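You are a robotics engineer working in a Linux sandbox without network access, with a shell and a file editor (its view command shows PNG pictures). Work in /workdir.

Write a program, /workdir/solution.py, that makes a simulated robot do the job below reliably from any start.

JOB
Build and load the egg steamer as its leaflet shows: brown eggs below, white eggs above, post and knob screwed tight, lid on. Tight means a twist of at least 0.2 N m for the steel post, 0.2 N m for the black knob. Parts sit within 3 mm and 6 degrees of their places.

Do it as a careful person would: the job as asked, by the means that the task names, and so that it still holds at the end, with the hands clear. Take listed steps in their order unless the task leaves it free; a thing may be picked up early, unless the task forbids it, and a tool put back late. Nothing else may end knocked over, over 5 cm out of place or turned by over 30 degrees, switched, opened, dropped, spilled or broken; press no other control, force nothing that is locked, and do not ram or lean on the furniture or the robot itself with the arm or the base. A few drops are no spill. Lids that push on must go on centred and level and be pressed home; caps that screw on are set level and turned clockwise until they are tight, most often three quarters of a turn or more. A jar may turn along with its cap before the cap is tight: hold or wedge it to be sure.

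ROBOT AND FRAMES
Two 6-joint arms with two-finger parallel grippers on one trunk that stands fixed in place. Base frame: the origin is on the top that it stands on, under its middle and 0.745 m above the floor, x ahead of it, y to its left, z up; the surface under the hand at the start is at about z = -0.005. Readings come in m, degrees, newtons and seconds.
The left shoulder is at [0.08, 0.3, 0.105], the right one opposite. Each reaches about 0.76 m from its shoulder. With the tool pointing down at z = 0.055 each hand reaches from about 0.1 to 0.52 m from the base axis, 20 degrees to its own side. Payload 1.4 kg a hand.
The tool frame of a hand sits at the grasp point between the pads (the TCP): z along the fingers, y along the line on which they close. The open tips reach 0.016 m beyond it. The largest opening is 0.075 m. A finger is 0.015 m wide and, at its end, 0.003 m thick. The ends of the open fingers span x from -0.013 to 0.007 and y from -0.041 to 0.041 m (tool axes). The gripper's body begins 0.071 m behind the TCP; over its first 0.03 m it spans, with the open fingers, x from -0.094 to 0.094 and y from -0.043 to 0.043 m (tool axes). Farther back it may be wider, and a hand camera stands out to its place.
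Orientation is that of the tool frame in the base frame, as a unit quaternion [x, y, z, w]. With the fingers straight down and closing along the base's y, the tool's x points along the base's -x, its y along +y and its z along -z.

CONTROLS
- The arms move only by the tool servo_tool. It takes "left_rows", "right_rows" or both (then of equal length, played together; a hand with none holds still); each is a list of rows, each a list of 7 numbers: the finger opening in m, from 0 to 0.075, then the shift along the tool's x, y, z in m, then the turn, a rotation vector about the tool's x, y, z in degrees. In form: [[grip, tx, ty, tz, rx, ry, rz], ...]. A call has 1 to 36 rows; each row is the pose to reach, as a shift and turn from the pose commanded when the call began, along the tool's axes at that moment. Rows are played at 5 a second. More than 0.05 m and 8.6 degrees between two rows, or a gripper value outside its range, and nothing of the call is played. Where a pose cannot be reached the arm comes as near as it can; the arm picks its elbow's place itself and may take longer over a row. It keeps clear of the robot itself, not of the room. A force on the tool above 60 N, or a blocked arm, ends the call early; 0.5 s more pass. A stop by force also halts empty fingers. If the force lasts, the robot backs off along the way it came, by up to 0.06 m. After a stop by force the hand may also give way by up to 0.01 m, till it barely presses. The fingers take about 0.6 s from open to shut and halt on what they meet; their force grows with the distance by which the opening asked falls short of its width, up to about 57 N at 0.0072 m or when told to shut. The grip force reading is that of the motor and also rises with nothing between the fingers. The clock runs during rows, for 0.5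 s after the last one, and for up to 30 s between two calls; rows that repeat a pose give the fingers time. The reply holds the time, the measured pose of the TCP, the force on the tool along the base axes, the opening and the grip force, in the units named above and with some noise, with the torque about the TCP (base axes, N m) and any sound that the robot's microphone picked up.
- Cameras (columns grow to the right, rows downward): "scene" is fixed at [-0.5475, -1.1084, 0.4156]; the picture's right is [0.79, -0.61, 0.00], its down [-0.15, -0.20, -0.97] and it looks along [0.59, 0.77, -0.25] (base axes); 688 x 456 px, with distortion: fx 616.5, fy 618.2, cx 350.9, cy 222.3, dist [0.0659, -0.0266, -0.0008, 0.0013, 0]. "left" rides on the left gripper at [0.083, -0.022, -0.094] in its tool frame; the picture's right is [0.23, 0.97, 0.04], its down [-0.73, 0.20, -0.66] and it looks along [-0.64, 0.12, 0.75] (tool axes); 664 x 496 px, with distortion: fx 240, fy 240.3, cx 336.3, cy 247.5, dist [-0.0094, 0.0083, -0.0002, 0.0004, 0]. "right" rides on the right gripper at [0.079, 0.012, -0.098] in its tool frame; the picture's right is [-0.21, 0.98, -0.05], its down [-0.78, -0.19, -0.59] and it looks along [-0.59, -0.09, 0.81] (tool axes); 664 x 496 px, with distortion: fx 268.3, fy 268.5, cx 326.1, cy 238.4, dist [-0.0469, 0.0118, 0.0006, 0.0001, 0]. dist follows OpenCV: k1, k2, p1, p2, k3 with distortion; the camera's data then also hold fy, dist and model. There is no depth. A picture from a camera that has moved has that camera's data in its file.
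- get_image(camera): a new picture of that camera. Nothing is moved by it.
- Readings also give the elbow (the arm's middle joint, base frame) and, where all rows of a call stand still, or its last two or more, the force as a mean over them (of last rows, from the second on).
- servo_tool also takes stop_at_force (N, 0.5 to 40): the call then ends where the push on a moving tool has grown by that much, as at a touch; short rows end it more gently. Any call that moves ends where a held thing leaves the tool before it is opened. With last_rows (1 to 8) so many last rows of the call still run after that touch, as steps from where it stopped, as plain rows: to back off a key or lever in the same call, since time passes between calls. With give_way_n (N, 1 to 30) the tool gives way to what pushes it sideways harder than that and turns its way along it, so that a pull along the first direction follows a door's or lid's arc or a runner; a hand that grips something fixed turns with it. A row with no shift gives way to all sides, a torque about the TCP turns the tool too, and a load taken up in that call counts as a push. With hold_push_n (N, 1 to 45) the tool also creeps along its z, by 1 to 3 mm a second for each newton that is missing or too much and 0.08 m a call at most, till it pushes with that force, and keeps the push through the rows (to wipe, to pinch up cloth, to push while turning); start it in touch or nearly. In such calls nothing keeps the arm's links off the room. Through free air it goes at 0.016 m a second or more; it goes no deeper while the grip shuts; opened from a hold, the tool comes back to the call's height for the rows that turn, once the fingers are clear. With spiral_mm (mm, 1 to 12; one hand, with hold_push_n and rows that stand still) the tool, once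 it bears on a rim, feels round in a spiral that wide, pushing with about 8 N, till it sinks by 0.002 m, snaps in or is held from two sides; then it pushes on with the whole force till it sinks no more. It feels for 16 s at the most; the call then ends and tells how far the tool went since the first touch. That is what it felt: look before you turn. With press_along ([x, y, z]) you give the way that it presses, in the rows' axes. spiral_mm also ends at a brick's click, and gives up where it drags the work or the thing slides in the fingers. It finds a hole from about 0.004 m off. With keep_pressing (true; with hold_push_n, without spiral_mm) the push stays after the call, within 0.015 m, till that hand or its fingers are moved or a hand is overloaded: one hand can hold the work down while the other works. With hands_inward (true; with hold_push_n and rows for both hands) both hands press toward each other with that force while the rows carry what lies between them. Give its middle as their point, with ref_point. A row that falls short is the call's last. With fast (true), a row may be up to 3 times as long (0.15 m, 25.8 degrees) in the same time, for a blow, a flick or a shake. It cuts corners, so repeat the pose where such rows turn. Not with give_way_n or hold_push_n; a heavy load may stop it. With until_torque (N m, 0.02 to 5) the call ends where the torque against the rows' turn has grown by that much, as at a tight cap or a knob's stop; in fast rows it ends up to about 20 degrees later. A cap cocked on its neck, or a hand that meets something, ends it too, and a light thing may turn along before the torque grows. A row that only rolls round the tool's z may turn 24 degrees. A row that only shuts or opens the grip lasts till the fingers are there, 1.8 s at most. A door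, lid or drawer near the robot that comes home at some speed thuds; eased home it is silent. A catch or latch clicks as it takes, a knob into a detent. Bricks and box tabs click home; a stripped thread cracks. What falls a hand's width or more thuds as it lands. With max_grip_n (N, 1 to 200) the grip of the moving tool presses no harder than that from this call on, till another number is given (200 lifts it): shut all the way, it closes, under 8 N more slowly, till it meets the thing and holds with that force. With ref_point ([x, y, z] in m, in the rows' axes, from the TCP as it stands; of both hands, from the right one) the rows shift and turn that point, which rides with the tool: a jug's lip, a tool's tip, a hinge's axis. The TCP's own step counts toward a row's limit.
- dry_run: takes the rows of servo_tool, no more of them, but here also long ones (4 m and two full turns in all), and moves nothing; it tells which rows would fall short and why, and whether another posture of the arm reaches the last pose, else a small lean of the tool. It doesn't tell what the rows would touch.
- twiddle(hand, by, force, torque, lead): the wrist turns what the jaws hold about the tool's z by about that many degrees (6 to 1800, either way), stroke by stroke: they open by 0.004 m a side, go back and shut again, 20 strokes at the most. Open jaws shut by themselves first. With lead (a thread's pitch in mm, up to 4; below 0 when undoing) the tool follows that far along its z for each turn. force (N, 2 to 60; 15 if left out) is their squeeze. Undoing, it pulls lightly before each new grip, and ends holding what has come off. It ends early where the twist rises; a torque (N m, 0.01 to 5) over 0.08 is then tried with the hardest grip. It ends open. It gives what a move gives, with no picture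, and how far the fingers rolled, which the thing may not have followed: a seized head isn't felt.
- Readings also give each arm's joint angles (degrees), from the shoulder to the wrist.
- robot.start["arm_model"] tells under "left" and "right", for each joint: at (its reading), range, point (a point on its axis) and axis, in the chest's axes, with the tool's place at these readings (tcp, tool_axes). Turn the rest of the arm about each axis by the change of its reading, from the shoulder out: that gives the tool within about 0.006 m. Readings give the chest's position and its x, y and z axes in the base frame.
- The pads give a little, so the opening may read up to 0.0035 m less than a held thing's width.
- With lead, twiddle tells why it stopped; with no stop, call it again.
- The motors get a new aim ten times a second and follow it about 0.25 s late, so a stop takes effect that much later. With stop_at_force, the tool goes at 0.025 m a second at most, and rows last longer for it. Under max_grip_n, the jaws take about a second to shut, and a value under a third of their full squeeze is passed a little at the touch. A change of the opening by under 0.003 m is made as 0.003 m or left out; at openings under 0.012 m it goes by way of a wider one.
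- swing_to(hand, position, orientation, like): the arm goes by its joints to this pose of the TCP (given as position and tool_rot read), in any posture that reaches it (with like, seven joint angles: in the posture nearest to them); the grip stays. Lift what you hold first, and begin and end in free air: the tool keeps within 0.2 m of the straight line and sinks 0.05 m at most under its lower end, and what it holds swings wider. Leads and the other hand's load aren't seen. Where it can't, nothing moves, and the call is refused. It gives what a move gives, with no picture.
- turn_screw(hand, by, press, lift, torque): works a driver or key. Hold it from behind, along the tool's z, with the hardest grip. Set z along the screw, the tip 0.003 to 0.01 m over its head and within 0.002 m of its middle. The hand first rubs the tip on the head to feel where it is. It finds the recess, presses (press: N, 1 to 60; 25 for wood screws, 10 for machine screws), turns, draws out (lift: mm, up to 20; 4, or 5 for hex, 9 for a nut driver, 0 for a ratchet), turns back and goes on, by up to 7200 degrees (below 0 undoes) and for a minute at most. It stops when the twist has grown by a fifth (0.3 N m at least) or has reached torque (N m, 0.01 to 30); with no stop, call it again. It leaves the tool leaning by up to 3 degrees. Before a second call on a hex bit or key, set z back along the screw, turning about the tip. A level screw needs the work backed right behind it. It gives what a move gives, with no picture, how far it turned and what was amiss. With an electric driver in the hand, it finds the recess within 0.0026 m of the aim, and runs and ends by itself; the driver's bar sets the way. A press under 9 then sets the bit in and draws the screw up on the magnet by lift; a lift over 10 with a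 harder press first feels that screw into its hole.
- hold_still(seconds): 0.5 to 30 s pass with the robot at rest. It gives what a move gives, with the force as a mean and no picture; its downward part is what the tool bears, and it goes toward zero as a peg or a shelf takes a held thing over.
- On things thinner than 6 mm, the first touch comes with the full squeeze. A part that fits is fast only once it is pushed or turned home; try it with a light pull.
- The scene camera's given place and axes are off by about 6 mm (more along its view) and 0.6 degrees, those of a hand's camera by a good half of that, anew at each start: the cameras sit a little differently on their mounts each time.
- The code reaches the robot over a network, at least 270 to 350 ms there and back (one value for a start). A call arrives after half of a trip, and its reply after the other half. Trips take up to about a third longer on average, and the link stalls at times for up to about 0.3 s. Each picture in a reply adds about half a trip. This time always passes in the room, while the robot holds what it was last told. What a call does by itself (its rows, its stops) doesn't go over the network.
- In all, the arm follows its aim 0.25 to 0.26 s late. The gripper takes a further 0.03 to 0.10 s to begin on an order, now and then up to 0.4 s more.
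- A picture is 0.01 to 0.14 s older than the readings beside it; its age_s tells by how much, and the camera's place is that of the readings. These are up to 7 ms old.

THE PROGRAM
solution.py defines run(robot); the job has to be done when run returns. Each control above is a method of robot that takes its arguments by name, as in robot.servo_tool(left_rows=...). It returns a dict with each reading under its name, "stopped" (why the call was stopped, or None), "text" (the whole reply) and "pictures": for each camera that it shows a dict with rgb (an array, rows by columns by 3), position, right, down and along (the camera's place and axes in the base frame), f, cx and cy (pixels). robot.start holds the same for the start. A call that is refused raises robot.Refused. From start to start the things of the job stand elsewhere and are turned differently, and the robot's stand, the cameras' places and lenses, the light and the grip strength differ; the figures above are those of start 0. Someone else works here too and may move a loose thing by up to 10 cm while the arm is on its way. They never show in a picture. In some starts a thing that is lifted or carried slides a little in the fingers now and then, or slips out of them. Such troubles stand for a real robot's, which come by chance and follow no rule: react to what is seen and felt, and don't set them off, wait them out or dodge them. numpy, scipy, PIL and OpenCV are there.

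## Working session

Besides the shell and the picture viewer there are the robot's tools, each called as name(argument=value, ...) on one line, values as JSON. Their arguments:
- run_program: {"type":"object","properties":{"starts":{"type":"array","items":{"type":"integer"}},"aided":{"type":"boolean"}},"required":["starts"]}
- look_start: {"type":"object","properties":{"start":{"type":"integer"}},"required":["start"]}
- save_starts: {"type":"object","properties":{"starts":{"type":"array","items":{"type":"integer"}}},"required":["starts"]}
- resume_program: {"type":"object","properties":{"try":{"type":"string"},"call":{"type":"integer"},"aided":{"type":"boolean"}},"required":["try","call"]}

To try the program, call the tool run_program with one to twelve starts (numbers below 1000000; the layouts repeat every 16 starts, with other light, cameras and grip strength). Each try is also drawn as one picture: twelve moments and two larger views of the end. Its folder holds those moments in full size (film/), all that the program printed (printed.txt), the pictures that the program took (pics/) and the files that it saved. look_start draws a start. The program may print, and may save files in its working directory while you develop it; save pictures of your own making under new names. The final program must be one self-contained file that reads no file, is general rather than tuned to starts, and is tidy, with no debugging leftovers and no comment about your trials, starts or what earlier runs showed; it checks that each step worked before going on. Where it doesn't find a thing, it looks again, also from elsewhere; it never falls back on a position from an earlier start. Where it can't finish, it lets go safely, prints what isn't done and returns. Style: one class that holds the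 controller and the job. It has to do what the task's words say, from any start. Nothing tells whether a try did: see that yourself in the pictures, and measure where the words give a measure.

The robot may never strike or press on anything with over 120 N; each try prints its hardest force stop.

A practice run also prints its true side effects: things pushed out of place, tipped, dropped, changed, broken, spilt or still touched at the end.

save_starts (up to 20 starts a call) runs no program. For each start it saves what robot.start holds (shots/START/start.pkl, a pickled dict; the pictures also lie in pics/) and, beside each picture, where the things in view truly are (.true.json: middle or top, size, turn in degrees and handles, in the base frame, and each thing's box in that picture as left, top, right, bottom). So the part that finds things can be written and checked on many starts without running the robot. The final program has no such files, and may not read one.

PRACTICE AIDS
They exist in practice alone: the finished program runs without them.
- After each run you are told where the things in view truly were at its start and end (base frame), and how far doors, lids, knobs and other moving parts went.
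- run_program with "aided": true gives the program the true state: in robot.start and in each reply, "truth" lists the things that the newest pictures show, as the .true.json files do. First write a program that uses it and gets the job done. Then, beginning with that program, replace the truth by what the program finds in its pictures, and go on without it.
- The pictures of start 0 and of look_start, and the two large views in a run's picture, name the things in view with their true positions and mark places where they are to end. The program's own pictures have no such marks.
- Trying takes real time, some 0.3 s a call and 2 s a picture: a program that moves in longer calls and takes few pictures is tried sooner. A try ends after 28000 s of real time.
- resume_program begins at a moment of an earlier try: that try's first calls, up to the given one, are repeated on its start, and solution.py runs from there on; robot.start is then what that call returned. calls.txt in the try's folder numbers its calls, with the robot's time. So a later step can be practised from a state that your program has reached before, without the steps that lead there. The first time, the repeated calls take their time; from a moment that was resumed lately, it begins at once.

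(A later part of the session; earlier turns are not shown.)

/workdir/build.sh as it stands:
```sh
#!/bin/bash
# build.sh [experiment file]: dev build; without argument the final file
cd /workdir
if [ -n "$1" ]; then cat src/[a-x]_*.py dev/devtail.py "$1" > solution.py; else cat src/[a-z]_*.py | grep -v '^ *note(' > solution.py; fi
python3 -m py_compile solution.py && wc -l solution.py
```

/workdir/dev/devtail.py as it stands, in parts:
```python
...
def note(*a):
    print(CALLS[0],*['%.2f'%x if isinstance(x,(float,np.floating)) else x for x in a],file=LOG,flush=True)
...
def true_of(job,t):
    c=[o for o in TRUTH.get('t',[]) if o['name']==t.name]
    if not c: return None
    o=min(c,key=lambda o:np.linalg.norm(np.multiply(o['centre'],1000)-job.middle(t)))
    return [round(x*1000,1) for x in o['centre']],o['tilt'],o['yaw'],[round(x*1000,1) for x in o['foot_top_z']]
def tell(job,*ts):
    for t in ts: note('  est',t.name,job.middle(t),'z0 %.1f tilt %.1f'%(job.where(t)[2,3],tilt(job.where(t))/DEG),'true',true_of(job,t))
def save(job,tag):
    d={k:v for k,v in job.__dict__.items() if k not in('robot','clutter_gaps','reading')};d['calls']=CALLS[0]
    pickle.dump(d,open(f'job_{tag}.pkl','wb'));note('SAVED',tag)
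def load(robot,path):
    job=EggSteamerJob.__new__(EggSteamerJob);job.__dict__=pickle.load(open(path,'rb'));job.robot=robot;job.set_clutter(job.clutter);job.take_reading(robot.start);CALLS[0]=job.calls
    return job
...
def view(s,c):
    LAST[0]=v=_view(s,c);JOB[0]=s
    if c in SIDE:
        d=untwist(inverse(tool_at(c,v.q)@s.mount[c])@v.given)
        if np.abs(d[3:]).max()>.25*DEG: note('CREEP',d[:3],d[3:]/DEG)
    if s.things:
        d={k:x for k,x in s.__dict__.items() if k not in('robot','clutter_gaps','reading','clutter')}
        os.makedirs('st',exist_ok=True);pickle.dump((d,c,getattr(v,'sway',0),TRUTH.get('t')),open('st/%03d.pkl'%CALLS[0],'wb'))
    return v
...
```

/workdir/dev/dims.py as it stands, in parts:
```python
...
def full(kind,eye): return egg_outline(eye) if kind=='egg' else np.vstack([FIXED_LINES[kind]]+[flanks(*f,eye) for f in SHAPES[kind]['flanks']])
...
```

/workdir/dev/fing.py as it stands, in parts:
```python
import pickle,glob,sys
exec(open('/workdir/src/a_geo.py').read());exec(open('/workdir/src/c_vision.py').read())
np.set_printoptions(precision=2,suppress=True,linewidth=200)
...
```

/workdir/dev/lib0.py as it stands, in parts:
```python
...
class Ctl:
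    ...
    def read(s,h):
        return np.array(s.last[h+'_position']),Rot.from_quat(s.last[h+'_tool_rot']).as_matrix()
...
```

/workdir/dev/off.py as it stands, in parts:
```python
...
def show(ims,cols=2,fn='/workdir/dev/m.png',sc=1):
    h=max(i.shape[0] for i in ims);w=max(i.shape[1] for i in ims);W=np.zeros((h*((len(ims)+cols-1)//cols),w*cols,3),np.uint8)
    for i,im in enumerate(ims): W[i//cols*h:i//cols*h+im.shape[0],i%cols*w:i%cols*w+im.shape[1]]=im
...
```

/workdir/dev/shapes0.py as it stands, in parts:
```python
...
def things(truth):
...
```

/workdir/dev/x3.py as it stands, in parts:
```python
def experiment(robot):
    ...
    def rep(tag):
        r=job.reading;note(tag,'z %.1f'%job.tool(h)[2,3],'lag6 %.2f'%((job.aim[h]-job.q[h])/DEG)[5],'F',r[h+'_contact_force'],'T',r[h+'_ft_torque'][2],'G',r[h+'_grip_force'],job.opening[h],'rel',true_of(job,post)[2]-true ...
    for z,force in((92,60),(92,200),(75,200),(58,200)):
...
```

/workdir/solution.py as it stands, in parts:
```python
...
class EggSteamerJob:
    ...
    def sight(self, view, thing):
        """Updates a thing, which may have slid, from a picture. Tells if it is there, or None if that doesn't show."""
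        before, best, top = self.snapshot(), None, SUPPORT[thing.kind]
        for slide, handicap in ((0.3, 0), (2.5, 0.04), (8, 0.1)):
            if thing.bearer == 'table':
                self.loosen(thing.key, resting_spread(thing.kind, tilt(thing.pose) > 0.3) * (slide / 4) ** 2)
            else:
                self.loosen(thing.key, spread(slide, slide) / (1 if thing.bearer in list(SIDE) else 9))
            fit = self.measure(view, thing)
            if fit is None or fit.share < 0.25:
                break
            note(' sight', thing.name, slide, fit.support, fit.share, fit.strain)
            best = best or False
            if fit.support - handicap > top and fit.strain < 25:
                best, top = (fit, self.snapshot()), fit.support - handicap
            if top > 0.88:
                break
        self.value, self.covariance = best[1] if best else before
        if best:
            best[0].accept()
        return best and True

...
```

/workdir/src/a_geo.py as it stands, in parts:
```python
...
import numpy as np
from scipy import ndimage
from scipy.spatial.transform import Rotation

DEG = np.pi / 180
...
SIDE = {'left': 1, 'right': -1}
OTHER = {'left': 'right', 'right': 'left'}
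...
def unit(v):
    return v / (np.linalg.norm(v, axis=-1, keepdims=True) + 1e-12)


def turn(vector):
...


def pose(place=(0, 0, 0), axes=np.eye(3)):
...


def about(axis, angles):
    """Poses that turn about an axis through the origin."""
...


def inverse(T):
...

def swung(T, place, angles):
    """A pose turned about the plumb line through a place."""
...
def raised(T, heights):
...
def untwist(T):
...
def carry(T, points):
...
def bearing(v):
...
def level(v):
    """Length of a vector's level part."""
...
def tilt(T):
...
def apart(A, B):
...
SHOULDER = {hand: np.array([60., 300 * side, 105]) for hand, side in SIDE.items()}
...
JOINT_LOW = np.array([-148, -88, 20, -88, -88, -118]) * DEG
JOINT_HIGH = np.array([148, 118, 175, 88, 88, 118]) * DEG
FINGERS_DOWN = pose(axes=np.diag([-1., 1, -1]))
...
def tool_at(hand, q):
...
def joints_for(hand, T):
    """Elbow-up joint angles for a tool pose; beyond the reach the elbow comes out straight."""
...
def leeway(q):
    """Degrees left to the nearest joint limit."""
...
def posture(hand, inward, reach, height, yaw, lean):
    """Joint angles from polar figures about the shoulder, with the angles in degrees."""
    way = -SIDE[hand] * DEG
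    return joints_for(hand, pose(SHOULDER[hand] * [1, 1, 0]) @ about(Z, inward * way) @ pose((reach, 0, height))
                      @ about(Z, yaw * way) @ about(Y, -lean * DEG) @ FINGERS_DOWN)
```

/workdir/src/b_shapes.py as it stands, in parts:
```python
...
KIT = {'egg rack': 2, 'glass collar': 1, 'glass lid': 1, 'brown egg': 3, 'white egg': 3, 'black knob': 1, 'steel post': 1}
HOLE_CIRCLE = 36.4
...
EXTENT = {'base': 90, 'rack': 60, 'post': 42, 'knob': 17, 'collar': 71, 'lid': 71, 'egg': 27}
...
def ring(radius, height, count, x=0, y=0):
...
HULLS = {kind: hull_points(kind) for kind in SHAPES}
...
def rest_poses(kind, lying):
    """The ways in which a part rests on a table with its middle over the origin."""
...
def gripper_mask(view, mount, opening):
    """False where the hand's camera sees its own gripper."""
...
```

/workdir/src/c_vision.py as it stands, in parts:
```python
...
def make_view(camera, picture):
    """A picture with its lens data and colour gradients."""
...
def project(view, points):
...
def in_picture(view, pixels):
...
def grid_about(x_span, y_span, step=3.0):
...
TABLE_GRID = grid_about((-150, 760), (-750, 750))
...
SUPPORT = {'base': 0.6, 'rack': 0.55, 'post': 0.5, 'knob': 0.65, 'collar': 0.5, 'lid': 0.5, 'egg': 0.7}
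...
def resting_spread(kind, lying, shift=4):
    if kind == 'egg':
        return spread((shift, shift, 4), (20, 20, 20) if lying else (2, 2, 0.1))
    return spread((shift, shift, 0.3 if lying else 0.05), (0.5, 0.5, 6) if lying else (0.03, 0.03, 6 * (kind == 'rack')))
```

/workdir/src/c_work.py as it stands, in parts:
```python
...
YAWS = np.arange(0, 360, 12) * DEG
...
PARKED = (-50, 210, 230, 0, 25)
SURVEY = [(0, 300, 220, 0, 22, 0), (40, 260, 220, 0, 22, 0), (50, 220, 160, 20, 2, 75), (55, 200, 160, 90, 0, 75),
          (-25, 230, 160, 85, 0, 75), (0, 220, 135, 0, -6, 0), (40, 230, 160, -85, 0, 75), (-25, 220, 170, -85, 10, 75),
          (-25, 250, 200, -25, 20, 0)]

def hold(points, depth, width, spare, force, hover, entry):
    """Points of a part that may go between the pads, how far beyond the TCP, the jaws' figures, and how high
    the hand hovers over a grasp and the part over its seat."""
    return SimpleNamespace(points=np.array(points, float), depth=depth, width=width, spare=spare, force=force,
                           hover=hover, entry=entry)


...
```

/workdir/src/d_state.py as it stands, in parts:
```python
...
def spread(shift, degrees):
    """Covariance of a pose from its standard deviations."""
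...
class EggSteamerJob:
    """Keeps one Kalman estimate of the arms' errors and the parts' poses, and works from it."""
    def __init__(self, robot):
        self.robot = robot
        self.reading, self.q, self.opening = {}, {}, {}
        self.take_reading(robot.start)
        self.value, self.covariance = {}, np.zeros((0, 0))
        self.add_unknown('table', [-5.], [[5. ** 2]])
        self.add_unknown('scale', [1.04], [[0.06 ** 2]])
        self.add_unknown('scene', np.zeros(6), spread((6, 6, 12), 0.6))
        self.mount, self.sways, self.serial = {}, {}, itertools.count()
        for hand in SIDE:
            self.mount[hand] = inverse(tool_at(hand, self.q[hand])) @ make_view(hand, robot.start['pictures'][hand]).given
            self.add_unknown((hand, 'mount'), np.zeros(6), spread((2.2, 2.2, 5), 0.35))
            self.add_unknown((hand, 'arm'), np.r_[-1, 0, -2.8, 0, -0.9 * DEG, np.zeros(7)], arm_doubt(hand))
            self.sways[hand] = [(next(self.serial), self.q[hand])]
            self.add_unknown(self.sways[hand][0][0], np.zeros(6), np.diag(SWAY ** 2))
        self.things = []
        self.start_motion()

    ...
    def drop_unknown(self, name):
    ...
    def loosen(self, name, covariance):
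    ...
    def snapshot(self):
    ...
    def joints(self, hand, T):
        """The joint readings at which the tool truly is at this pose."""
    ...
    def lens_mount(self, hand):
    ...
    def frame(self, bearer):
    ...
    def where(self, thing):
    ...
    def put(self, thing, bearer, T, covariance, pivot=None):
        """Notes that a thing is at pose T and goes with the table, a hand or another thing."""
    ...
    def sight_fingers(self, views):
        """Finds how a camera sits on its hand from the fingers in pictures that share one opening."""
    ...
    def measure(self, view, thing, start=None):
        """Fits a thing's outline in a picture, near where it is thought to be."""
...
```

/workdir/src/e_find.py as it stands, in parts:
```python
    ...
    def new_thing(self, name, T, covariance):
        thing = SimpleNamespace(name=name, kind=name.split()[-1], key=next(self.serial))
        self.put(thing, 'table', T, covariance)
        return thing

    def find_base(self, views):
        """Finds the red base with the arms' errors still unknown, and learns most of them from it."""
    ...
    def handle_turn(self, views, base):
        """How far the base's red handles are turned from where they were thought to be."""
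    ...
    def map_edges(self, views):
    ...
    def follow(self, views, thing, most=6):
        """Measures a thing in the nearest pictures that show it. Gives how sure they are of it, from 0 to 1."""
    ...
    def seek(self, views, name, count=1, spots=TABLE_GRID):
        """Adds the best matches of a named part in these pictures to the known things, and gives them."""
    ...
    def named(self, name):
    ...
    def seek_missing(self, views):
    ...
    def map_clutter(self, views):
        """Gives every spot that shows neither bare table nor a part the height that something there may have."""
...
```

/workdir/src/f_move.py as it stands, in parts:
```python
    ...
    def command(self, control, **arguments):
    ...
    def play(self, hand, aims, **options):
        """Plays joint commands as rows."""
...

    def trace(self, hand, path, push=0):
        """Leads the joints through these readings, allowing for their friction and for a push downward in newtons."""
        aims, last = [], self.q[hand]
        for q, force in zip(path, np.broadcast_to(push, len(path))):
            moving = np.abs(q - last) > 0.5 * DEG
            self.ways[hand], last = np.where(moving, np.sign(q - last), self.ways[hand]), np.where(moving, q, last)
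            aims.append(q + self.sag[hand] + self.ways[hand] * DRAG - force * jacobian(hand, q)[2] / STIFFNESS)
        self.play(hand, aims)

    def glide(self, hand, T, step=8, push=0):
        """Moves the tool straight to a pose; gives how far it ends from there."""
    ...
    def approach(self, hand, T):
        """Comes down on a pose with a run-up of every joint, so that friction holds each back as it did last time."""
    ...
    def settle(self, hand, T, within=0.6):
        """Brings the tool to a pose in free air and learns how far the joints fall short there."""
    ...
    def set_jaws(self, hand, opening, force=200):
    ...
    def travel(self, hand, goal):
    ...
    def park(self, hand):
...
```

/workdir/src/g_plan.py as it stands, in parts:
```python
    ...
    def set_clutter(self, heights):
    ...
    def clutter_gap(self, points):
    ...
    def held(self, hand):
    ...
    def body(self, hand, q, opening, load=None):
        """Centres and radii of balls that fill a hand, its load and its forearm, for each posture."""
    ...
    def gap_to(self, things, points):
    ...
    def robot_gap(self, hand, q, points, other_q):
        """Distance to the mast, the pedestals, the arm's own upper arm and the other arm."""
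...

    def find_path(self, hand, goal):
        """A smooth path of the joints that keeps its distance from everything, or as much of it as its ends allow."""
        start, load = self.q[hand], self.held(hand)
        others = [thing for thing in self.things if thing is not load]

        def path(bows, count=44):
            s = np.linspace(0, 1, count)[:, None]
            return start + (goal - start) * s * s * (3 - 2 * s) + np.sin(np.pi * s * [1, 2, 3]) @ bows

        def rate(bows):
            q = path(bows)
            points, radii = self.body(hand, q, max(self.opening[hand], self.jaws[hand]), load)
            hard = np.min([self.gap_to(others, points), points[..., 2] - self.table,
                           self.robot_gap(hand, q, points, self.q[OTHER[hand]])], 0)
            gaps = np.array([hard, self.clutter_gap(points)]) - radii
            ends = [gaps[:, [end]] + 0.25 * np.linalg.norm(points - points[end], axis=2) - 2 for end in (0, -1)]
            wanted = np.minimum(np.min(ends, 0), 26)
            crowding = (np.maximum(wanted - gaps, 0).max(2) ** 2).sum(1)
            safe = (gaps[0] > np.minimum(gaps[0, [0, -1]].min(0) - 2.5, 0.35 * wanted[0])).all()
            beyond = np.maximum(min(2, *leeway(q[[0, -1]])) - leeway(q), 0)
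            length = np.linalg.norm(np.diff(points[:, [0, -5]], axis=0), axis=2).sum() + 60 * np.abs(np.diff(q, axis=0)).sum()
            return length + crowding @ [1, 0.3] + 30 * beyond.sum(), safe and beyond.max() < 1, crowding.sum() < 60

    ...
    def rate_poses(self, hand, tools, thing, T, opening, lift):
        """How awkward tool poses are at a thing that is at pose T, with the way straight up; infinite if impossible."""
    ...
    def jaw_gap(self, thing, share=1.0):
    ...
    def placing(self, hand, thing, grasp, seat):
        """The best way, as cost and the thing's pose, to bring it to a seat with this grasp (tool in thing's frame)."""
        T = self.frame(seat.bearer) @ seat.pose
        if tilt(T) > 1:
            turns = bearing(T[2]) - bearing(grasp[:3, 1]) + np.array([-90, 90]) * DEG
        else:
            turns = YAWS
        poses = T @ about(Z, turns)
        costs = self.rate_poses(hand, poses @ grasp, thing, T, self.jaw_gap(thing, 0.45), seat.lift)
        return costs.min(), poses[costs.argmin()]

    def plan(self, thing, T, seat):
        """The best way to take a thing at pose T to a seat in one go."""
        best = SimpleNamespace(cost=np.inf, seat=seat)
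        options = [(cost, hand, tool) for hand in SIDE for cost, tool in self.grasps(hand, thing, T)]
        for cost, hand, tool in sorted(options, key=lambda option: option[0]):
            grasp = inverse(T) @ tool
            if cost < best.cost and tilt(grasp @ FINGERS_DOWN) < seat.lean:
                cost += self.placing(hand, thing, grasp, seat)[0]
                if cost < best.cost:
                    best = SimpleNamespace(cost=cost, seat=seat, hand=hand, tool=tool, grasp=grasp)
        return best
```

View /workdir/dev/m.png

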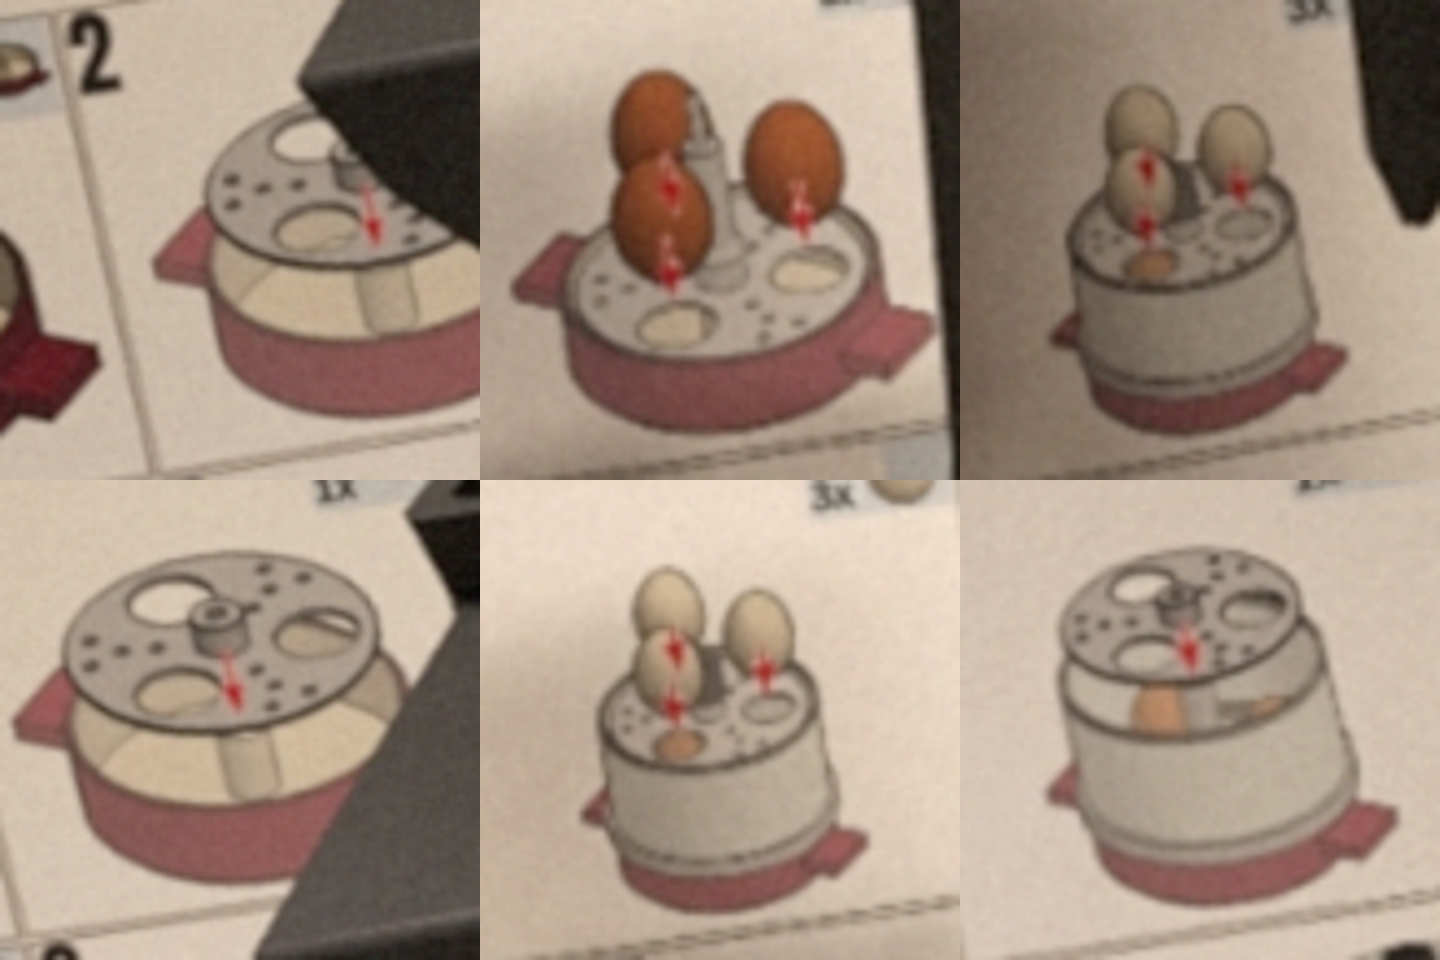

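```bash
cd /workdir && cp -r src src_ctx2 && python3 - <<'E'
import re
def sub(f,a,b,n=1):
    s=open(f).read();assert a in s,(f,a);open(f,'w').write(s.replace(a,b,n))
sub('src/a_geo.py',"from scipy import ndimage\n","from scipy import ndimage\nfrom scipy.optimize import linear_sum_assignment\n")
sub('src/a_geo.py',"""    way = -SIDE[hand] * DEG
    return joints_for(hand, pose(SHOULDER[hand] * [1, 1, 0]) @ about(Z, inward * way) @ pose((reach, 0, height))
""","""    way, place = -SIDE[hand] * DEG, np.stack([reach, 0 * reach, height], -1)
    return joints_for(hand, pose(SHOULDER[hand] * [1, 1, 0]) @ about(Z, inward * way) @ pose(place)
""")
sub('src/c_vision.py',"""    return spread((shift, shift, 0.3 if lying else 0.05), (0.5, 0.5, 6) if lying else (0.03, 0.03, 6 * (kind == 'rack')))""",
"""    if lying:
        return spread((shift, shift, 0.3), (0.5, 0.5, 6))
    return spread((shift, shift, 0.05), (0.03, 0.03, 6 * (kind in ('rack', 'base'))))""")
sub('src/d_state.py',"""        self.mount, self.sways, self.serial = {}, {}, itertools.count()
        for hand in SIDE:
            self.mount[hand] = inverse(tool_at(hand, self.q[hand])) @ make_view(hand, robot.start['pictures'][hand]).given
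""","""        self.mount, self.sways, self.serial = {}, {}, itertools.count()
        self.first_views = {hand: make_view(hand, robot.start['pictures'][hand]) for hand in SIDE}
        for hand in SIDE:
            self.mount[hand] = inverse(tool_at(hand, self.q[hand])) @ self.first_views[hand].given
""")
sub('src/d_state.py',"        self.things = []\n","        self.things, self.base = [], None\n")
sub('src/e_find.py',"key=next(self.serial))","key=next(self.serial), seat=None, doubts=0)")
sub('src/f_move.py',"def trace(self, hand, path, push=0):","def trace(self, hand, path, push=0, **options):")
sub('src/f_move.py',"        self.play(hand, aims)\n","        self.play(hand, aims, **options)\n")
sub('src/g_plan.py',"""            gaps = np.array([hard, self.clutter_gap(points)]) - radii
            ends = [gaps[:, [end]] + 0.25 * np.linalg.norm(points - points[end], axis=2) - 2 for end in (0, -1)]
""","""            gaps = np.array([hard, self.clutter_gap(points), points[..., 2] - self.table - HEADROOM]) - radii
            ends = [gaps[:, [end]] - 2 + np.multiply.outer([0.25, 0.25, 0.5], np.linalg.norm(points - points[end], axis=2))
                    for end in (0, -1)]
""")
sub('src/g_plan.py',"crowding = (np.maximum(wanted - gaps, 0).max(2) ** 2).sum(1)","crowding = (np.maximum(wanted - gaps, 0).max(2) ** 2).sum(1) @ [1, 0.3, 0.1]")
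sub('src/g_plan.py',"return length + crowding @ [1, 0.3] + 30 * beyond.sum(), safe and beyond.max() < 1, crowding.sum() < 60","return length + crowding + 30 * beyond.sum(), safe and beyond.max() < 1, crowding < 50")
sub('src/g_plan.py',"""        if tilt(T) > 1:
            turns = bearing(T[2]) - bearing(grasp[:3, 1]) + np.array([-90, 90]) * DEG
        else:
            turns = YAWS
""","""        turns = seat.turns if tilt(T) < 1 else bearing(T[2]) - bearing(grasp[:3, 1]) + np.array([-90, 90]) * DEG
""")
sub('src/g_plan.py',"best = SimpleNamespace(cost=np.inf, seat=seat)","best = SimpleNamespace(cost=np.inf, thing=thing, seat=seat)")
sub('src/g_plan.py',"SimpleNamespace(cost=cost, seat=seat, hand=hand, tool=tool, grasp=grasp)","SimpleNamespace(cost=cost, thing=thing, seat=seat, hand=hand, grasp=grasp)")
sub('src/g_plan.py',"< seat.lean:","< HOLDS[thing.kind].lean * DEG:")
s=open('src/c_work.py').read()
s=s[:s.index('def hold(')].rstrip('\n')+'''
SEARCH_SPOTS = [(x, y, 0) for x in (560, 120, 340) for y in (-440, -150, 150, 440)] + [(-40, -430, 0), (-40, 430, 0)]
HEADROOM = 65
TIGHT = 0.2


def hold(points, depth, width, spare, force, lean, hover, entry):
    """Points of a part that may go between the pads and how far beyond the TCP, the jaws' figures, the tool's
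    greatest lean in degrees, and how high the hand hovers over a grasp and the part over its seat."""
    return SimpleNamespace(points=np.array(points, float), depth=depth, width=width, spare=spare, force=force,
                           lean=lean, hover=hover, entry=entry)


HOLDS = {
    'rack': hold([(0, 0, 11.5)], 8.5, 21.2, 22, 30, 70, 25, 36),
    'post': hold([(0, 0, 38)], 10, 17, 22, 45, 70, 45, 22),
    'knob': hold([(0, 0, 11)], 8.5, 22.6, 22, 30, 70, 30, 22),
    'collar': hold([(0, 65.2, 62), (0, -65.2, 62)], 8.5, 2.8, 24, 45, 70, 32, 108),
    'lid': hold([(0, 0, 70.5)], 8.5, 26.2, 22, 45, 70, 25, 58),
    'egg': hold([(0, 0, -2)], 5, 41.6, 20, 10, 70, 48, 24),
}
SEAT_HEIGHTS = {'lower rack': 32.5, 'post': 47.5, 'collar': 31, 'upper rack': 99.5, 'knob': 114.5, 'lid': 68, 'egg': 17.3}
STUD, SKIRT = 9.5, 7
'''
open('src/c_work.py','w').write(s)
E
cat >> src/g_plan.py <<'E'

    def seat(self, kind, bearer, T, turns=YAWS):
        """A place for a part: its pose at scale 1 on the table or another part, and how it may be turned there."""
        return SimpleNamespace(bearer=bearer, pose=pose(T[:3, 3] * self.scale, T[:3, :3]), turns=turns,
                               lift=(25 if bearer == 'table' else HOLDS[kind].entry) * self.scale)

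    def free_seats(self, thing):
        """Bare places on the table, in random order, where a thing can stand or lie."""
        spots = np.c_[self.random.uniform([120, -480], [480, 480], (600, 2)), np.full(600, self.table + 8)]
        others = [other for other in self.things if other is not thing]
        room = np.min([self.clutter_gap(spots), *(level(spots - shoulder) - 120 for shoulder in SHOULDER.values()),
                       *(level(spots - self.middle(other)) - EXTENT[other.kind] * self.scale for other in others)], 0)
        room -= EXTENT[thing.kind] * self.scale
        for spot in spots[room > np.clip(np.sort(room)[-25], 10, 35)]:
            lying = thing.kind in ('post', 'egg') and tilt(self.where(thing)) > 1 and self.random.random() < 0.7
            yield self.seat(thing.kind, 'table', pose(spot * [1, 1, 0] / self.scale)
                            @ self.random.choice(rest_poses(thing.kind, lying)))

    def plan_relay(self, plan):
        """The first leg of a way to a plan's seat with a stop on the table, if that beats the plan."""
        thing, best = plan.thing, plan
        for tried, stop in enumerate(itertools.islice(self.free_seats(thing), 60)):
            onward = self.plan(thing, self.frame('table') @ stop.pose, plan.seat).cost + 4
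            if onward < best.cost:
                leg = self.plan(thing, self.where(thing), stop)
                leg.cost += onward
                best = leg if leg.cost < best.cost else best
            if best.cost < 6 + 0.3 * tried:
                break
        return best

    def choose(self, things, seats):
        """Shares the seats out among the things and gives the plan to begin with."""
        plans = [[self.plan(thing, self.where(thing), seat) for seat in seats] for thing in things]
        pairs = zip(*linear_sum_assignment([[min(plan.cost, 40) for plan in row] for row in plans]))
        plan = min((plans[i][j] for i, j in pairs), key=lambda plan: plan.cost)
        return plan if plan.cost < 9 else self.plan_relay(plan)

    def plan_stroke(self, thing, height, lean=0):
        """The hand and the longest run of tool poses, relative to a screw on the base, that turn it clockwise."""
        T, runs = self.where(thing), []
        grasps = pose(Z * height) @ about(Z, -YAWS) @ about(Y, -lean * DEG) @ FINGERS_DOWN @ pose(-12 * Z)
        for hand in SIDE:
            costs = self.rate_poses(hand, T @ grasps, thing, T, self.jaw_gap(thing, 0.7), 12)
            wrist = self.joints(hand, T @ grasps)[:, 5]
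            for first, count in itertools.product(range(len(YAWS)), range(5, 16)):
                run = (first + np.arange(count)) % len(YAWS)
                if np.abs(np.diff(wrist[run])).max() < 1:
                    runs.append((costs[run].max() + 30 / count, hand, grasps[run]))
        return min(runs, key=lambda run: run[0])
E
cat > src/h_handle.py <<'E'

    # ------------------------------------------------------------ looking round

    def survey(self):
        views = []
        for hand in SIDE:
            for *figures, self.jaws[hand] in SURVEY:
                self.travel(hand, posture(hand, *figures))
                views.append(self.view(hand))
            self.park(hand)
            own = views[-len(SURVEY):]
            self.sight_fingers([view for view in own if view.opening > 70])
            self.sight_fingers([view for view in own if view.opening < 5])
            for view in own:
                view.free = gripper_mask(view, self.lens_mount(hand), view.opening)
        self.base = self.find_base(views)
        if not self.base:
            raise RuntimeError('the steamer base is nowhere to be seen')
        self.seek_missing(views)
        self.map_clutter(views)
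        for name, count in KIT.items():
            while len(self.named(name)) < count and self.search(name, SEARCH_SPOTS):
                pass

    def vantage(self, spot, radius, earlier=()):
        """Pictures the area about a spot from where a hand sees it well, and otherwise than earlier views did."""
        area, options = spot + np.vstack([ring(radius * share, 0, 8)[:, :3] for share in (0.3, 1)]), []
        for hand in SIDE:
            inward, lens = -SIDE[hand] * bearing(spot - SHOULDER[hand]) / DEG, self.first_views[hand]
            q = posture(hand, *self.random.uniform([inward - 45, 170, 105, -90, -15], [inward + 45, 520, 270, 90, 50], (900, 5)).T)
            q = q[leeway(q) > 4]
            points, radii = self.body(hand, q, 75)
            gaps = np.min([self.gap_to(self.things, points), self.clutter_gap(points), points[..., 2] - self.table - HEADROOM,
                           self.robot_gap(hand, q, points, posture(OTHER[hand], *PARKED))], 0) - radii
            cameras, lens.free = self.tool(hand, q) @ self.lens_mount(hand), gripper_mask(lens, self.lens_mount(hand), 75)
            seen, sights = carry(inverse(cameras), area), cameras[:, :3, 3] - spot
            merits = (in_picture(lens, project(lens, seen)) & (seen[..., 2] > 20)).mean(1) ** 2 * (gaps.min(1) > 30)
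            merits /= np.linalg.norm(sights, axis=1) + 100
            for view in earlier:
                merits *= np.minimum(0.1 + np.linalg.norm(unit(sights) - unit(view.given[:3, 3] - spot), axis=1), 0.8)
            options.append((merits.max(), hand, q[merits.argmax()]))
        merit, hand, q = max(options, key=lambda option: option[0])
        if merit > 0:
            self.park(OTHER[hand])
            self.jaws[hand] = 75
            self.travel(hand, q)
        return self.view(hand)

    def search(self, name, spots):
        """Looks for one more part of this name about each spot in turn."""
        for spot in np.array(spots, float):
            views = []
            for _ in range(2 if len(spots) > 1 else 3):
                views.append(self.vantage(spot, 120, views))
            self.map_edges(views)
            for thing in self.seek(views, name, 1, grid_about(spot[0] + [-190, 190], spot[1] + [-190, 190])):
                under = level(TABLE_GRID - self.middle(thing)[:2]) < EXTENT[thing.kind] * self.scale + 12
                self.set_clutter(np.where(under, np.minimum(self.clutter, 19 * (thing.kind == 'egg')), self.clutter))
                return thing
        return None

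    def relocate(self, thing):
        """Looks for a thing that is not where it was. If it shows nowhere near, it is kept as an obstacle."""
        note('RELOCATE', thing.name, self.middle(thing), thing.doubts)
        self.things.remove(thing)
        found = self.search(thing.name, [self.middle(thing) * [1, 1, 0]])
        if found:
            found.doubts = thing.doubts + (apart(self.where(found), self.where(thing)) < 10)
            self.drop_unknown(thing.key)
        else:
            thing.doubts += 1
            self.things.append(thing)
        return found

    def sight(self, view, thing):
        """Updates a thing, which may have slid, from a picture. Tells if it is there, or None if that doesn't show."""
        before, best, top, verdict, root = self.snapshot(), None, SUPPORT[thing.kind], False, thing
        while not isinstance(root.bearer, str):
            root = root.bearer
        for slide, handicap in ((0.3, 0), (2.5, 0.04), (8, 0.1)):
            freedom = resting_spread(root.kind, tilt(root.pose) > 0.3) if root.bearer == 'table' else spread(4, 4)
            self.loosen(root.key, freedom * (slide / 4) ** 2)
            fit = self.measure(view, thing)
            if fit is None or fit.share < 0.5 or fit.support - handicap > SUPPORT[thing.kind] - 0.2:
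                verdict = None
            if fit is None or fit.share < 0.25:
                break
            note(' sight', thing.name, slide, fit.support, fit.share, fit.strain)
            if fit.support - handicap > top and fit.strain < 25:
                best, top = (fit, self.snapshot()), fit.support - handicap
            if top > 0.88 or (root is not thing and slide > 1):
                break
        self.value, self.covariance = best[1] if best else before
        if best:
            best[0].accept()
        return True if best else verdict

    def look(self, hand, *things):
        self.latest = self.view(hand)
        return [self.sight(self.latest, thing) for thing in things]

    def steamer(self):
        """The large parts of the steamer as far as it is built."""
        return [self.base] + [thing for thing in self.things if thing.seat and thing.kind in ('rack', 'collar')]

    def rethink(self, views, thing, guesses):
        """Puts a thing at that guess of pose and covariance which the pictures bear out best, and tells how well."""
        merits = []
        for guess in guesses:
            before = self.snapshot()
            self.put(thing, thing.bearer, *guess)
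            merits.append(self.follow(views, thing))
            self.value, self.covariance = before
        note('rethink', thing.name, np.array(merits))
        self.put(thing, thing.bearer, *guesses[np.argmax(merits)])
        return self.follow(views, thing)

    def find_stance(self, views, egg):
        """Finds whether an egg stands or lies, and where its tip points."""
        place = self.where(egg)[:3, 3]
        self.rethink(views, egg, [(pose(place, rest[:3, :3]), resting_spread('egg', lying))
                                  for lying in (False, True) for rest in rest_poses('egg', lying)])

    # ------------------------------------------------------------ handling

    def inspect(self, hand, thing):
        """Looks at a thing and its neighbours and finds those again that have gone. Tells if all was in place."""
        near = [other for other in self.things if other.bearer == 'table' and other not in (thing, self.base)
                and not other.doubts and apart(self.where(other), self.where(thing)) < 220]
        shown = self.look(hand, thing, *near)
        gone = [other for other, there in zip([thing] + near, shown) if there is False]
        for other in gone:
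            if not self.relocate(other) and other is thing:
                self.things.remove(thing)
        return not gone

    def grips(self, hand, thing):
        return -4.5 < self.opening[hand] - HOLDS[thing.kind].width * self.scale < 3 and self.opening[hand] > 0.4

    def pick(self, plan):
        """Closes in on a thing, looking on the way, and lifts it. Tells if it is in the hand."""
        hand, thing, planned = plan.hand, plan.thing, self.where(plan.thing)
        grip, hover, views = HOLDS[thing.kind], self.hover(thing, planned), []
        note('PICK', thing.name, hand, plan.cost, 'lean', tilt(plan.grasp @ FINGERS_DOWN) / DEG, 'RELAY' * (plan.seat.bearer == 'table'))
        self.park(OTHER[hand])
        self.jaws[hand] = self.jaw_gap(thing)
        for rise in (70, 0):
            self.travel(hand, self.lifted(hand, self.joints(hand, raised(self.where(thing) @ plan.grasp, hover)), rise))
            if not self.inspect(hand, thing):
                return False
            views.append(self.latest)
            if thing.kind == 'egg' and thing.bearer == 'table' and not rise:
                self.find_stance(views, thing)
                thing.pose = thing.pose @ about(Z, untwist(inverse(self.where(thing)) @ planned)[5])
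            if apart(self.where(thing), planned) > 6 or tilt(inverse(planned) @ self.where(thing)) > 10 * DEG:
                return False
        self.glide(hand, raised(self.where(thing) @ plan.grasp, 20))
        self.settle(hand, raised(self.where(thing) @ plan.grasp, 6), 1)
        self.look(hand, thing)
        self.approach(hand, self.where(thing) @ plan.grasp)
        self.set_jaws(hand, 0, grip.force)
        note('gripped', self.opening[hand], grip.width * self.scale, self.reading[hand + '_grip_force'])
        tool, T = self.tool(hand), self.where(thing)
        if not self.grips(hand, thing):
            self.set_jaws(hand, self.jaw_gap(thing))
            self.glide(hand, raised(tool, hover))
            return False
        off_centre = carry(inverse(tool) @ T @ plan.grasp, grip.depth * Z)[1]
        self.put(thing, hand, pose(-off_centre * tool[:3, 1]) @ T, spread((0.7, 0.3, 0.7), 1.5), 8 * Z)
        self.glide(hand, raised(tool, hover))
        self.look(hand, thing)
        return True

    def tool_for(self, plan, height):
        """The tool pose that holds a plan's thing at this height over its seat."""
        if not self.grips(plan.hand, plan.thing):
            raise RuntimeError(f'the {plan.thing.name} has slipped out of the fingers')
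        goal = raised(self.frame(plan.seat.bearer) @ plan.pose, height)
        return goal @ inverse(self.where(plan.thing)) @ self.tool(plan.hand)

    def bring_over(self, plan):
        hand, thing, seat = plan.hand, plan.thing, plan.seat
        cost, T = self.placing(hand, thing, inverse(self.where(thing)) @ self.tool(hand), seat)
        if not np.isfinite(cost):
            cost, T = self.placing(hand, thing, plan.grasp, seat)
        plan.pose = inverse(self.frame(seat.bearer)) @ T
        self.travel(hand, self.joints(hand, self.tool_for(plan, seat.lift)))
        self.look(hand, thing, *self.steamer())

    def lower(self, plan, height):
        """Brings a thing down to a height just over its seat and lines it up there by sight."""
        self.glide(plan.hand, self.tool_for(plan, min(height + 16, plan.seat.lift)))
        self.settle(plan.hand, self.tool_for(plan, height + 1), 1)
        self.look(plan.hand, plan.thing, *self.steamer())
        self.settle(plan.hand, self.tool_for(plan, height))

    def release(self, plan):
        hand, thing = plan.hand, plan.thing
        T = self.where(thing)
        self.set_jaws(hand, self.jaw_gap(thing, 0.45))
        self.put(thing, plan.seat.bearer, T, spread(1.5, 2))
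        self.glide(hand, raised(self.tool(hand), self.hover(thing, T)))

    def set_down(self, plan):
        """Stands or lays a thing on a bare seat."""
        self.lower(plan, 5)
        self.approach(plan.hand, self.tool_for(plan, -1.5))
        self.release(plan)

    def fetch(self, name, seats):
        """Brings a part of this name over one of the seats, by way of the table if need be."""
        for _ in range(10):
            loose = [thing for thing in self.named(name) if not thing.seat]
            loose = [thing for thing in loose if thing.bearer != 'table'] or loose or [self.search(name, SEARCH_SPOTS)]
            if not loose[0]:
                raise RuntimeError(f'no {name} is to be seen')
            plan = self.choose(loose, seats)
            if not np.isfinite(plan.cost):
                self.relocate(plan.thing)
                raise RuntimeError(f'neither hand can take the {name}')
            if self.pick(plan):
                self.bring_over(plan)
                if plan.seat.bearer != 'table':
                    return plan
                self.put_aside(plan)
        raise RuntimeError(f'the {name} could not be picked up')

    def put_aside(self, plan):
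        self.set_down(plan)
        self.put(plan.thing, 'table', self.frame('table') @ plan.pose, resting_spread(plan.thing.kind, tilt(plan.pose) > 1))

    def thread_on(self, plan, top, depth=4):
        """Pecks a part onto a stud or rim whose top it meets this high over its seat, till it sinks in."""
        self.lower(plan, top + 3)
        lead = np.zeros(3)
        for peck in range(24):
            spot = 0.45 * np.sqrt(max(0, peck - 1)) * turn(Z * 2.4 * peck)[:, 0]
            miss = self.approach(plan.hand, pose(spot + lead) @ self.tool_for(plan, top - depth))
            if miss[2] < depth / 2:
                note('PECKS', plan.thing.name, peck + 1)
                return
            lead = np.clip(lead - 0.6 * (miss + lead), -2.5, 2.5) * [1, 1, 0]
        raise RuntimeError(f'the {plan.thing.name} does not go on')
E
cat > src/i_job.py <<'E'

    # ------------------------------------------------------------ the steps of the leaflet

    def seated(self, name):
        return sorted((thing for thing in self.named(name) if thing.seat), key=lambda thing: self.where(thing)[2, 3])

    def check_seat(self, plan, shift, degrees):
        """Looks whether a thing that was let go sits this near to its seat."""
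        thing, goal = plan.thing, plan.pose
        shown = self.look(plan.hand, *self.steamer(), thing)[-1]
        off = inverse(self.frame(plan.seat.bearer) @ goal) @ self.where(thing)
        note('SEAT', thing.name, shown, off[:3, 3], tilt(off) / DEG)
        if shown is False or np.linalg.norm(off[:3, 3]) > shift or tilt(off) > degrees * DEG:
            raise RuntimeError(f'the {thing.name} does not sit in its place')
        thing.seat = plan.seat

    def fit_rack(self, tier):
        lower = self.seated('egg rack')
        heading = bearing((inverse(self.where(self.base)) @ self.where(lower[0]))[:3, 0]) if lower else 30 * DEG
        turns = heading + np.arange(0, 360, 120 if lower else 60) * DEG
        plan = self.fetch('egg rack', [self.seat('rack', self.base, pose(Z * SEAT_HEIGHTS[tier]), turns)])
        self.thread_on(plan, (STUD + 14.5) * self.scale)
        self.glide(plan.hand, self.tool_for(plan, -2), step=5)
        self.release(plan)
        self.check_seat(plan, 2.5, 2.5)

    def start_screw(self, name):
        kind = name.split()[-1]
        plan = self.fetch(name, [self.seat(kind, self.base, pose(Z * SEAT_HEIGHTS[kind]))])
        self.thread_on(plan, STUD * self.scale)
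        self.glide(plan.hand, self.tool_for(plan, 1), step=3)
        note('ONSTUD', (inverse(self.where(self.base) @ plan.pose) @ self.where(plan.thing))[:3, 3])
        self.release(plan)
        self.put(plan.thing, self.base, raised(self.where(self.base) @ plan.pose, 3), spread((0.2, 0.2, 2), 0.2))
        self.check_seat(plan, 7, 3)

    def take_screw(self, thing, height, lean=0):
        """Brings open jaws round a screw at this height of it, ready for a stroke."""
        cost, hand, grasps = self.plan_stroke(thing, height * self.scale, lean)
        note('STROKE', cost, hand, len(grasps))
        if not np.isfinite(cost):
            raise RuntimeError(f'neither hand can turn the {thing.name}')
        self.park(OTHER[hand])
        self.jaws[hand] = self.jaw_gap(thing, 0.7)
        middle = len(grasps) // 2
        self.travel(hand, self.lifted(hand, self.joints(hand, raised(self.where(thing) @ grasps[middle], 12)), self.rise_over(thing, height)))
        self.look(hand, *self.steamer())
        self.travel(hand, self.joints(hand, raised(self.where(thing) @ grasps[middle], 8)))
        self.trace(hand, self.joints(hand, raised(self.where(thing) @ grasps[middle::-1], 8)))
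        self.settle(hand, self.where(thing) @ grasps[0], 1)
        return hand, self.where(thing)[:3, :3] @ grasps[:, :3] 

    def rise_over(self, thing, height):
        return (HULLS[thing.kind][:, 2].max() - height) * self.scale
E
grep -n "headings = " src/b_shapes.py
```

```text
128:        headings = range(0, 120, 8) if kind == 'rack' else [0]
130:        rest, headings = pose(Z * egg_reach(0), turn(Y * 90 * DEG)), range(0, 180, 30)
132:        rest, headings = pose((-35, 0, 11.4), turn(Y * 93.4 * DEG)), range(0, 360, 10)
134:        rest, headings = pose((-12, 0, 11.3), turn(Y * 90 * DEG)), range(0, 360, 20)
```

```bash
cd /workdir && python3 - <<'E'
def sub(f,a,b,n=1):
    s=open(f).read();assert a in s,(f,a);open(f,'w').write(s.replace(a,b,n))
s=open('src/g_plan.py').read()
s=s[:s.index('    def plan_stroke')]+'''    def plan_stroke(self, thing, height):
        """The hand, first grasp and span of the best clockwise stroke on a screw that is gripped at this height."""
        T, strokes = self.where(thing), [(np.inf, None, None, 0)]
        for hand, lean in itertools.product(SIDE, (0, 8, -8, 16, -16, 28, -28, 42)):
            grasps = pose(Z * height) @ about(Z, -YAWS) @ about(Y, -lean * DEG) @ FINGERS_DOWN @ pose(-10 * Z)
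            costs = self.rate_poses(hand, T @ grasps, thing, T, self.jaw_gap(thing), 22) + abs(lean) / 12
            wrist = self.joints(hand, T @ grasps)[:, 5]
            for first, count in itertools.product(range(len(YAWS)), range(5, 16, 2)):
                run = (first + np.arange(count)) % len(YAWS)
                if np.abs(np.diff(wrist[run])).max() < 1:
                    strokes.append((costs[run].max() + 30 / count, hand, grasps[first], YAWS[count - 1]))
        return min(strokes, key=lambda stroke: stroke[0])[1:]
'''
open('src/g_plan.py','w').write(s)
sub('src/g_plan.py','''    def find_path(''','''    def room(self, hand, q, floor):
        """How much room an open hand and its arm have in each posture, also over a level floor."""
        points, radii = self.body(hand, q, 75)
        return (np.min([self.gap_to(self.things, points), self.clutter_gap(points), points[..., 2] - self.table - floor,
                        self.robot_gap(hand, q, points, posture(OTHER[hand], *PARKED))], 0) - radii).min(1)

    def standoff(self, hand, tool, distance):
        """A posture up to this far back and up from a tool pose."""
        backs = pose(np.outer(np.linspace(distance, 0, 6), unit(Z - tool[:3, 2])))
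        q = np.clip(self.joints(hand, backs @ tool), JOINT_LOW, JOINT_HIGH)
        room = self.room(hand, q, 0)
        return q[np.argmax(room >= min(room[-1], 20))]

    def find_path(''')
sub('src/h_handle.py','''            points, radii = self.body(hand, q, 75)
            gaps = np.min([self.gap_to(self.things, points), self.clutter_gap(points), points[..., 2] - self.table - HEADROOM,
                           self.robot_gap(hand, q, points, posture(OTHER[hand], *PARKED))], 0) - radii
''','')
sub('src/h_handle.py',''' ** 2 * (gaps.min(1) > 30)
            merits /= np.linalg.norm(sights, axis=1) + 100
''',''' ** 2
            merits *= (self.room(hand, q, HEADROOM) > 30) / (np.linalg.norm(sights, axis=1) + 100)
''')
sub('src/h_handle.py',"self.lifted(hand, self.joints(hand, raised(self.where(thing) @ plan.grasp, hover)), rise)","self.standoff(hand, raised(self.where(thing) @ plan.grasp, hover), rise)")
s=open('src/i_job.py').read()
s=s[:s.index('    def take_screw')]+'''    def roll(self, hand, tool, axis, start, end, push=0):
        """Swings the tool clockwise about a plumb axis from one angle to another. Gives the torque against it."""
        angles = np.linspace(start, end, 3 + int(abs(end - start) / (13 * DEG)))[1:]
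        self.trace(hand, self.joints(hand, swung(tool, axis, -angles)), push)
        return self.reading[hand + '_ft_torque'][2]

    def screw(self, thing, height, wanted):
        """Turns a screw stroke by stroke till it resists with this torque or with no more. Gives the torque reached."""
        hand, grasp, span = self.plan_stroke(thing, height * self.scale)
        if hand is None:
            raise RuntimeError(f'neither hand can turn the {thing.name}')
        note('STROKE', hand, span / DEG, tilt(grasp @ FINGERS_DOWN) / DEG)
        self.park(OTHER[hand])
        self.jaws[hand] = self.jaw_gap(thing)
        self.travel(hand, self.joints(hand, raised(self.where(thing) @ grasp, 22)))
        self.look(hand, *self.steamer())
        tool, axis, marks = self.where(thing) @ grasp, self.where(thing)[:3, 3], np.linspace(0, span, 7)
        self.glide(hand, raised(tool, 4))
        idle = [self.roll(hand, raised(tool, 4), axis, *ends) for ends in zip(marks, marks[1:])]
        note('IDLE', np.array(idle))
        angle, resistance = span, []
        for _ in range(int(7 * 360 * DEG / span)):
            self.roll(hand, raised(tool, 4), axis, angle, 0)
            self.look(hand, *self.steamer())
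            tool, axis, angle = pose(self.where(thing)[:3, 3] - axis) @ tool, self.where(thing)[:3, 3], 0
            self.settle(hand, tool, 0.8)
            self.set_jaws(hand, 0)
            if self.opening[hand] < 12:
                raise RuntimeError(f'the {thing.name} is not between the fingers')
            note('SHUT', self.opening[hand], self.reading[hand + '_grip_force'])
            done = False
            while angle < span - DEG and not done:
                start, angle = angle, min(span, angle + (6 if resistance else 24) * DEG)
                torque = self.roll(hand, tool, axis, start, angle, 12 if resistance else 3) - np.median(idle)
                note('ROLL', angle / DEG, torque, self.reading[hand + '_contact_force'], screw_truth(self, thing))
                resistance = resistance + [torque] if max(resistance[-2:] + [torque]) > 0.09 else []
                done = sum(np.greater(resistance, wanted)) > 1 or len(resistance) > 11
            self.set_jaws(hand, self.jaw_gap(thing))
            if done:
                self.glide(hand, raised(self.tool(hand), 22))
                return max(resistance)
        raise RuntimeError(f'the {thing.name} turns without getting tight')

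    def tighten(self, name, *grips):
        """Screws a part home with grips at these heights and for these torques."""
        thing = self.seated(name)[0]
        for height, wanted in grips:
            torque = self.screw(thing, height, wanted)
            self.put(thing, self.base, self.where(self.base) @ thing.seat.pose, spread((0.2, 0.2, 0.5), 0.2))
        note('TIGHT', name, torque)
        if torque < TIGHT + 0.03:
            raise RuntimeError(f'the {name} took only {torque:.2f} N m')

    def find_holes(self):
        """Finds how the base and the top rack are turned, since they may have gone round with a screw."""
        rack, views = self.seated('egg rack')[-1], []
        for _ in range(2):
            views.append(self.vantage(self.middle(rack), 80, views))
        turned = self.where(self.base) @ about(Z, self.handle_turn(views, self.base))
        self.put(self.base, 'table', turned, resting_spread('base', False, 2))
        self.follow(views, self.base)
        guesses = [(self.where(rack) @ rest, spread(0.5, (0.3, 0.3, 5))) for rest in rest_poses('rack', False)]
        if self.rethink(views, rack, guesses) < SUPPORT['rack']:
            raise RuntimeError("the rack's holes are not to be seen")

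    def load_egg(self, name):
        rack = self.seated('egg rack')[-1]
        holes = [pose(HOLE_CIRCLE * turn(Z * third)[:, 0] + Z * SEAT_HEIGHTS['egg']) for third in np.arange(3) * 120 * DEG]
        seats = [seat for seat in (self.seat('egg', rack, hole) for hole in holes)
                 if all(apart(seat.pose, egg.seat.pose) > 20 for egg in self.seated(name))]
        plan = self.fetch(name, seats)
        self.set_down(plan)
        self.check_seat(plan, 3, 5)

    def fit_glass(self, name):
        kind = name.split()[-1]
        bearer = (self.seated('glass collar') or [self.base])[0]
        plan = self.fetch(name, [self.seat(kind, bearer, pose(Z * SEAT_HEIGHTS[kind]))])
        self.thread_on(plan, SKIRT * self.scale, 7)
        self.release(plan)
        self.check_seat(plan, 2.5, 1.5)

    # ------------------------------------------------------------ the job

    def free_hand(self, hand):
        """Sets down what a hand holds, or looks for what it has lost, and draws it back."""
        thing = self.held(hand)
        if thing and self.grips(hand, thing):
            self.glide(hand, raised(self.tool(hand), HOLDS[thing.kind].entry * (apart(self.where(thing), self.where(self.base)) < 60)))
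            grasp = inverse(self.where(thing)) @ self.tool(hand)
            seats = [(self.placing(hand, thing, grasp, seat)[0], seat) for seat in self.free_seats(thing)]
            plan = SimpleNamespace(hand=hand, thing=thing, grasp=grasp, seat=min(seats, key=lambda pair: pair[0])[1])
            self.bring_over(plan)
            self.put_aside(plan)
            return
        self.set_jaws(hand, min(75, self.opening[hand] + 12))
        if thing:
            self.put(thing, 'table', pose((*self.middle(thing)[:2], self.table)), resting_spread(thing.kind, False))
        self.travel(hand, self.standoff(hand, self.tool(hand), 50))
        if thing and not self.relocate(thing):
            self.things.remove(thing)

    def steps(self):
        return [('finding the parts', self.survey),
                ('the lower rack', self.fit_rack, 'lower rack'),
                ('setting the post on its stud', self.start_screw, 'steel post'),
                ('tightening the post', self.tighten, 'steel post', (34, 0.13), (2, 0.29)),
                ("finding the lower rack's holes", self.find_holes),
                *[(f'brown egg {number}', self.load_egg, 'brown egg') for number in (1, 2, 3)],
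                ('the collar', self.fit_glass, 'glass collar'),
                ('the upper rack', self.fit_rack, 'upper rack'),
                ('setting the knob on the post', self.start_screw, 'black knob'),
                ('tightening the knob', self.tighten, 'black knob', (11, 0.29)),
                ("finding the upper rack's holes", self.find_holes),
                *[(f'white egg {number}', self.load_egg, 'white egg') for number in (1, 2, 3)],
                ('the lid', self.fit_glass, 'glass lid')]
'''
open('src/i_job.py','w').write(s)
sub('dev/devtail.py',"def tell(job,*ts):","""def screw_truth(job,t):
    a,b=true_of(job,t),true_of(job,job.base)
    return a and b and ('rel',(a[2]-b[2])%360,'z',a[3][0],'base',b[0][:2],b[2])
def tell(job,*ts):""")
sub('dev/devtail.py',"'reading','clutter')}","'reading','clutter','first_views','latest')}")
sub('dev/devtail.py',"('robot','clutter_gaps','reading')}","('robot','clutter_gaps','reading','latest','first_views')};d['first_views']={h:SimpleNamespace(**{k:x for k,x in v.__dict__.items() if k in('camera','focus','centre','lens','free')}) for h,v in job.first_views.items()}")
E
cat > dev/x4.py <<'E'
def experiment(robot):
    import glob
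    if robot.start['time_s']>1:
        c=[f for f in glob.glob('/workdir/runs/*/job_*_t%.1f.pkl'%robot.start['time_s'])]
        job=load(robot,sorted(c)[-1])
    else:
        job=EggSteamerJob(robot);job.done=0
        for h in SIDE: job.rest(h)
    for name,f,*a in job.steps()[job.done:]:
        note('STEP',name,job.reading['time_s'],time.strftime('%X'));f(*a);job.done+=1
        job.command('hold_still',seconds=.5)
        save(job,'%02d_c%d_t%.1f'%(job.done,CALLS[0],job.reading['time_s']))
    for h in SIDE: job.park(h)
E
./build.sh dev/x4.py; python3 - <<'E'
import json,glob
import collections
c=collections.Counter()
for f in glob.glob('/workdir/shots/*/pics/*scene*.true.json'):
    for o in json.load(open(f))['things']:
        if o['name'].endswith(' egg') or 'knob' in o['name']: c[o['name'][-4:],o['tilt']]+=1
print(c)
E
```

```text
1804 solution.py
Counter({(' egg', 0): 184, ('knob', 0): 32, (' egg', 85): 2, (' egg', 43): 1, (' egg', 95): 1, (' egg', 96): 1})
```

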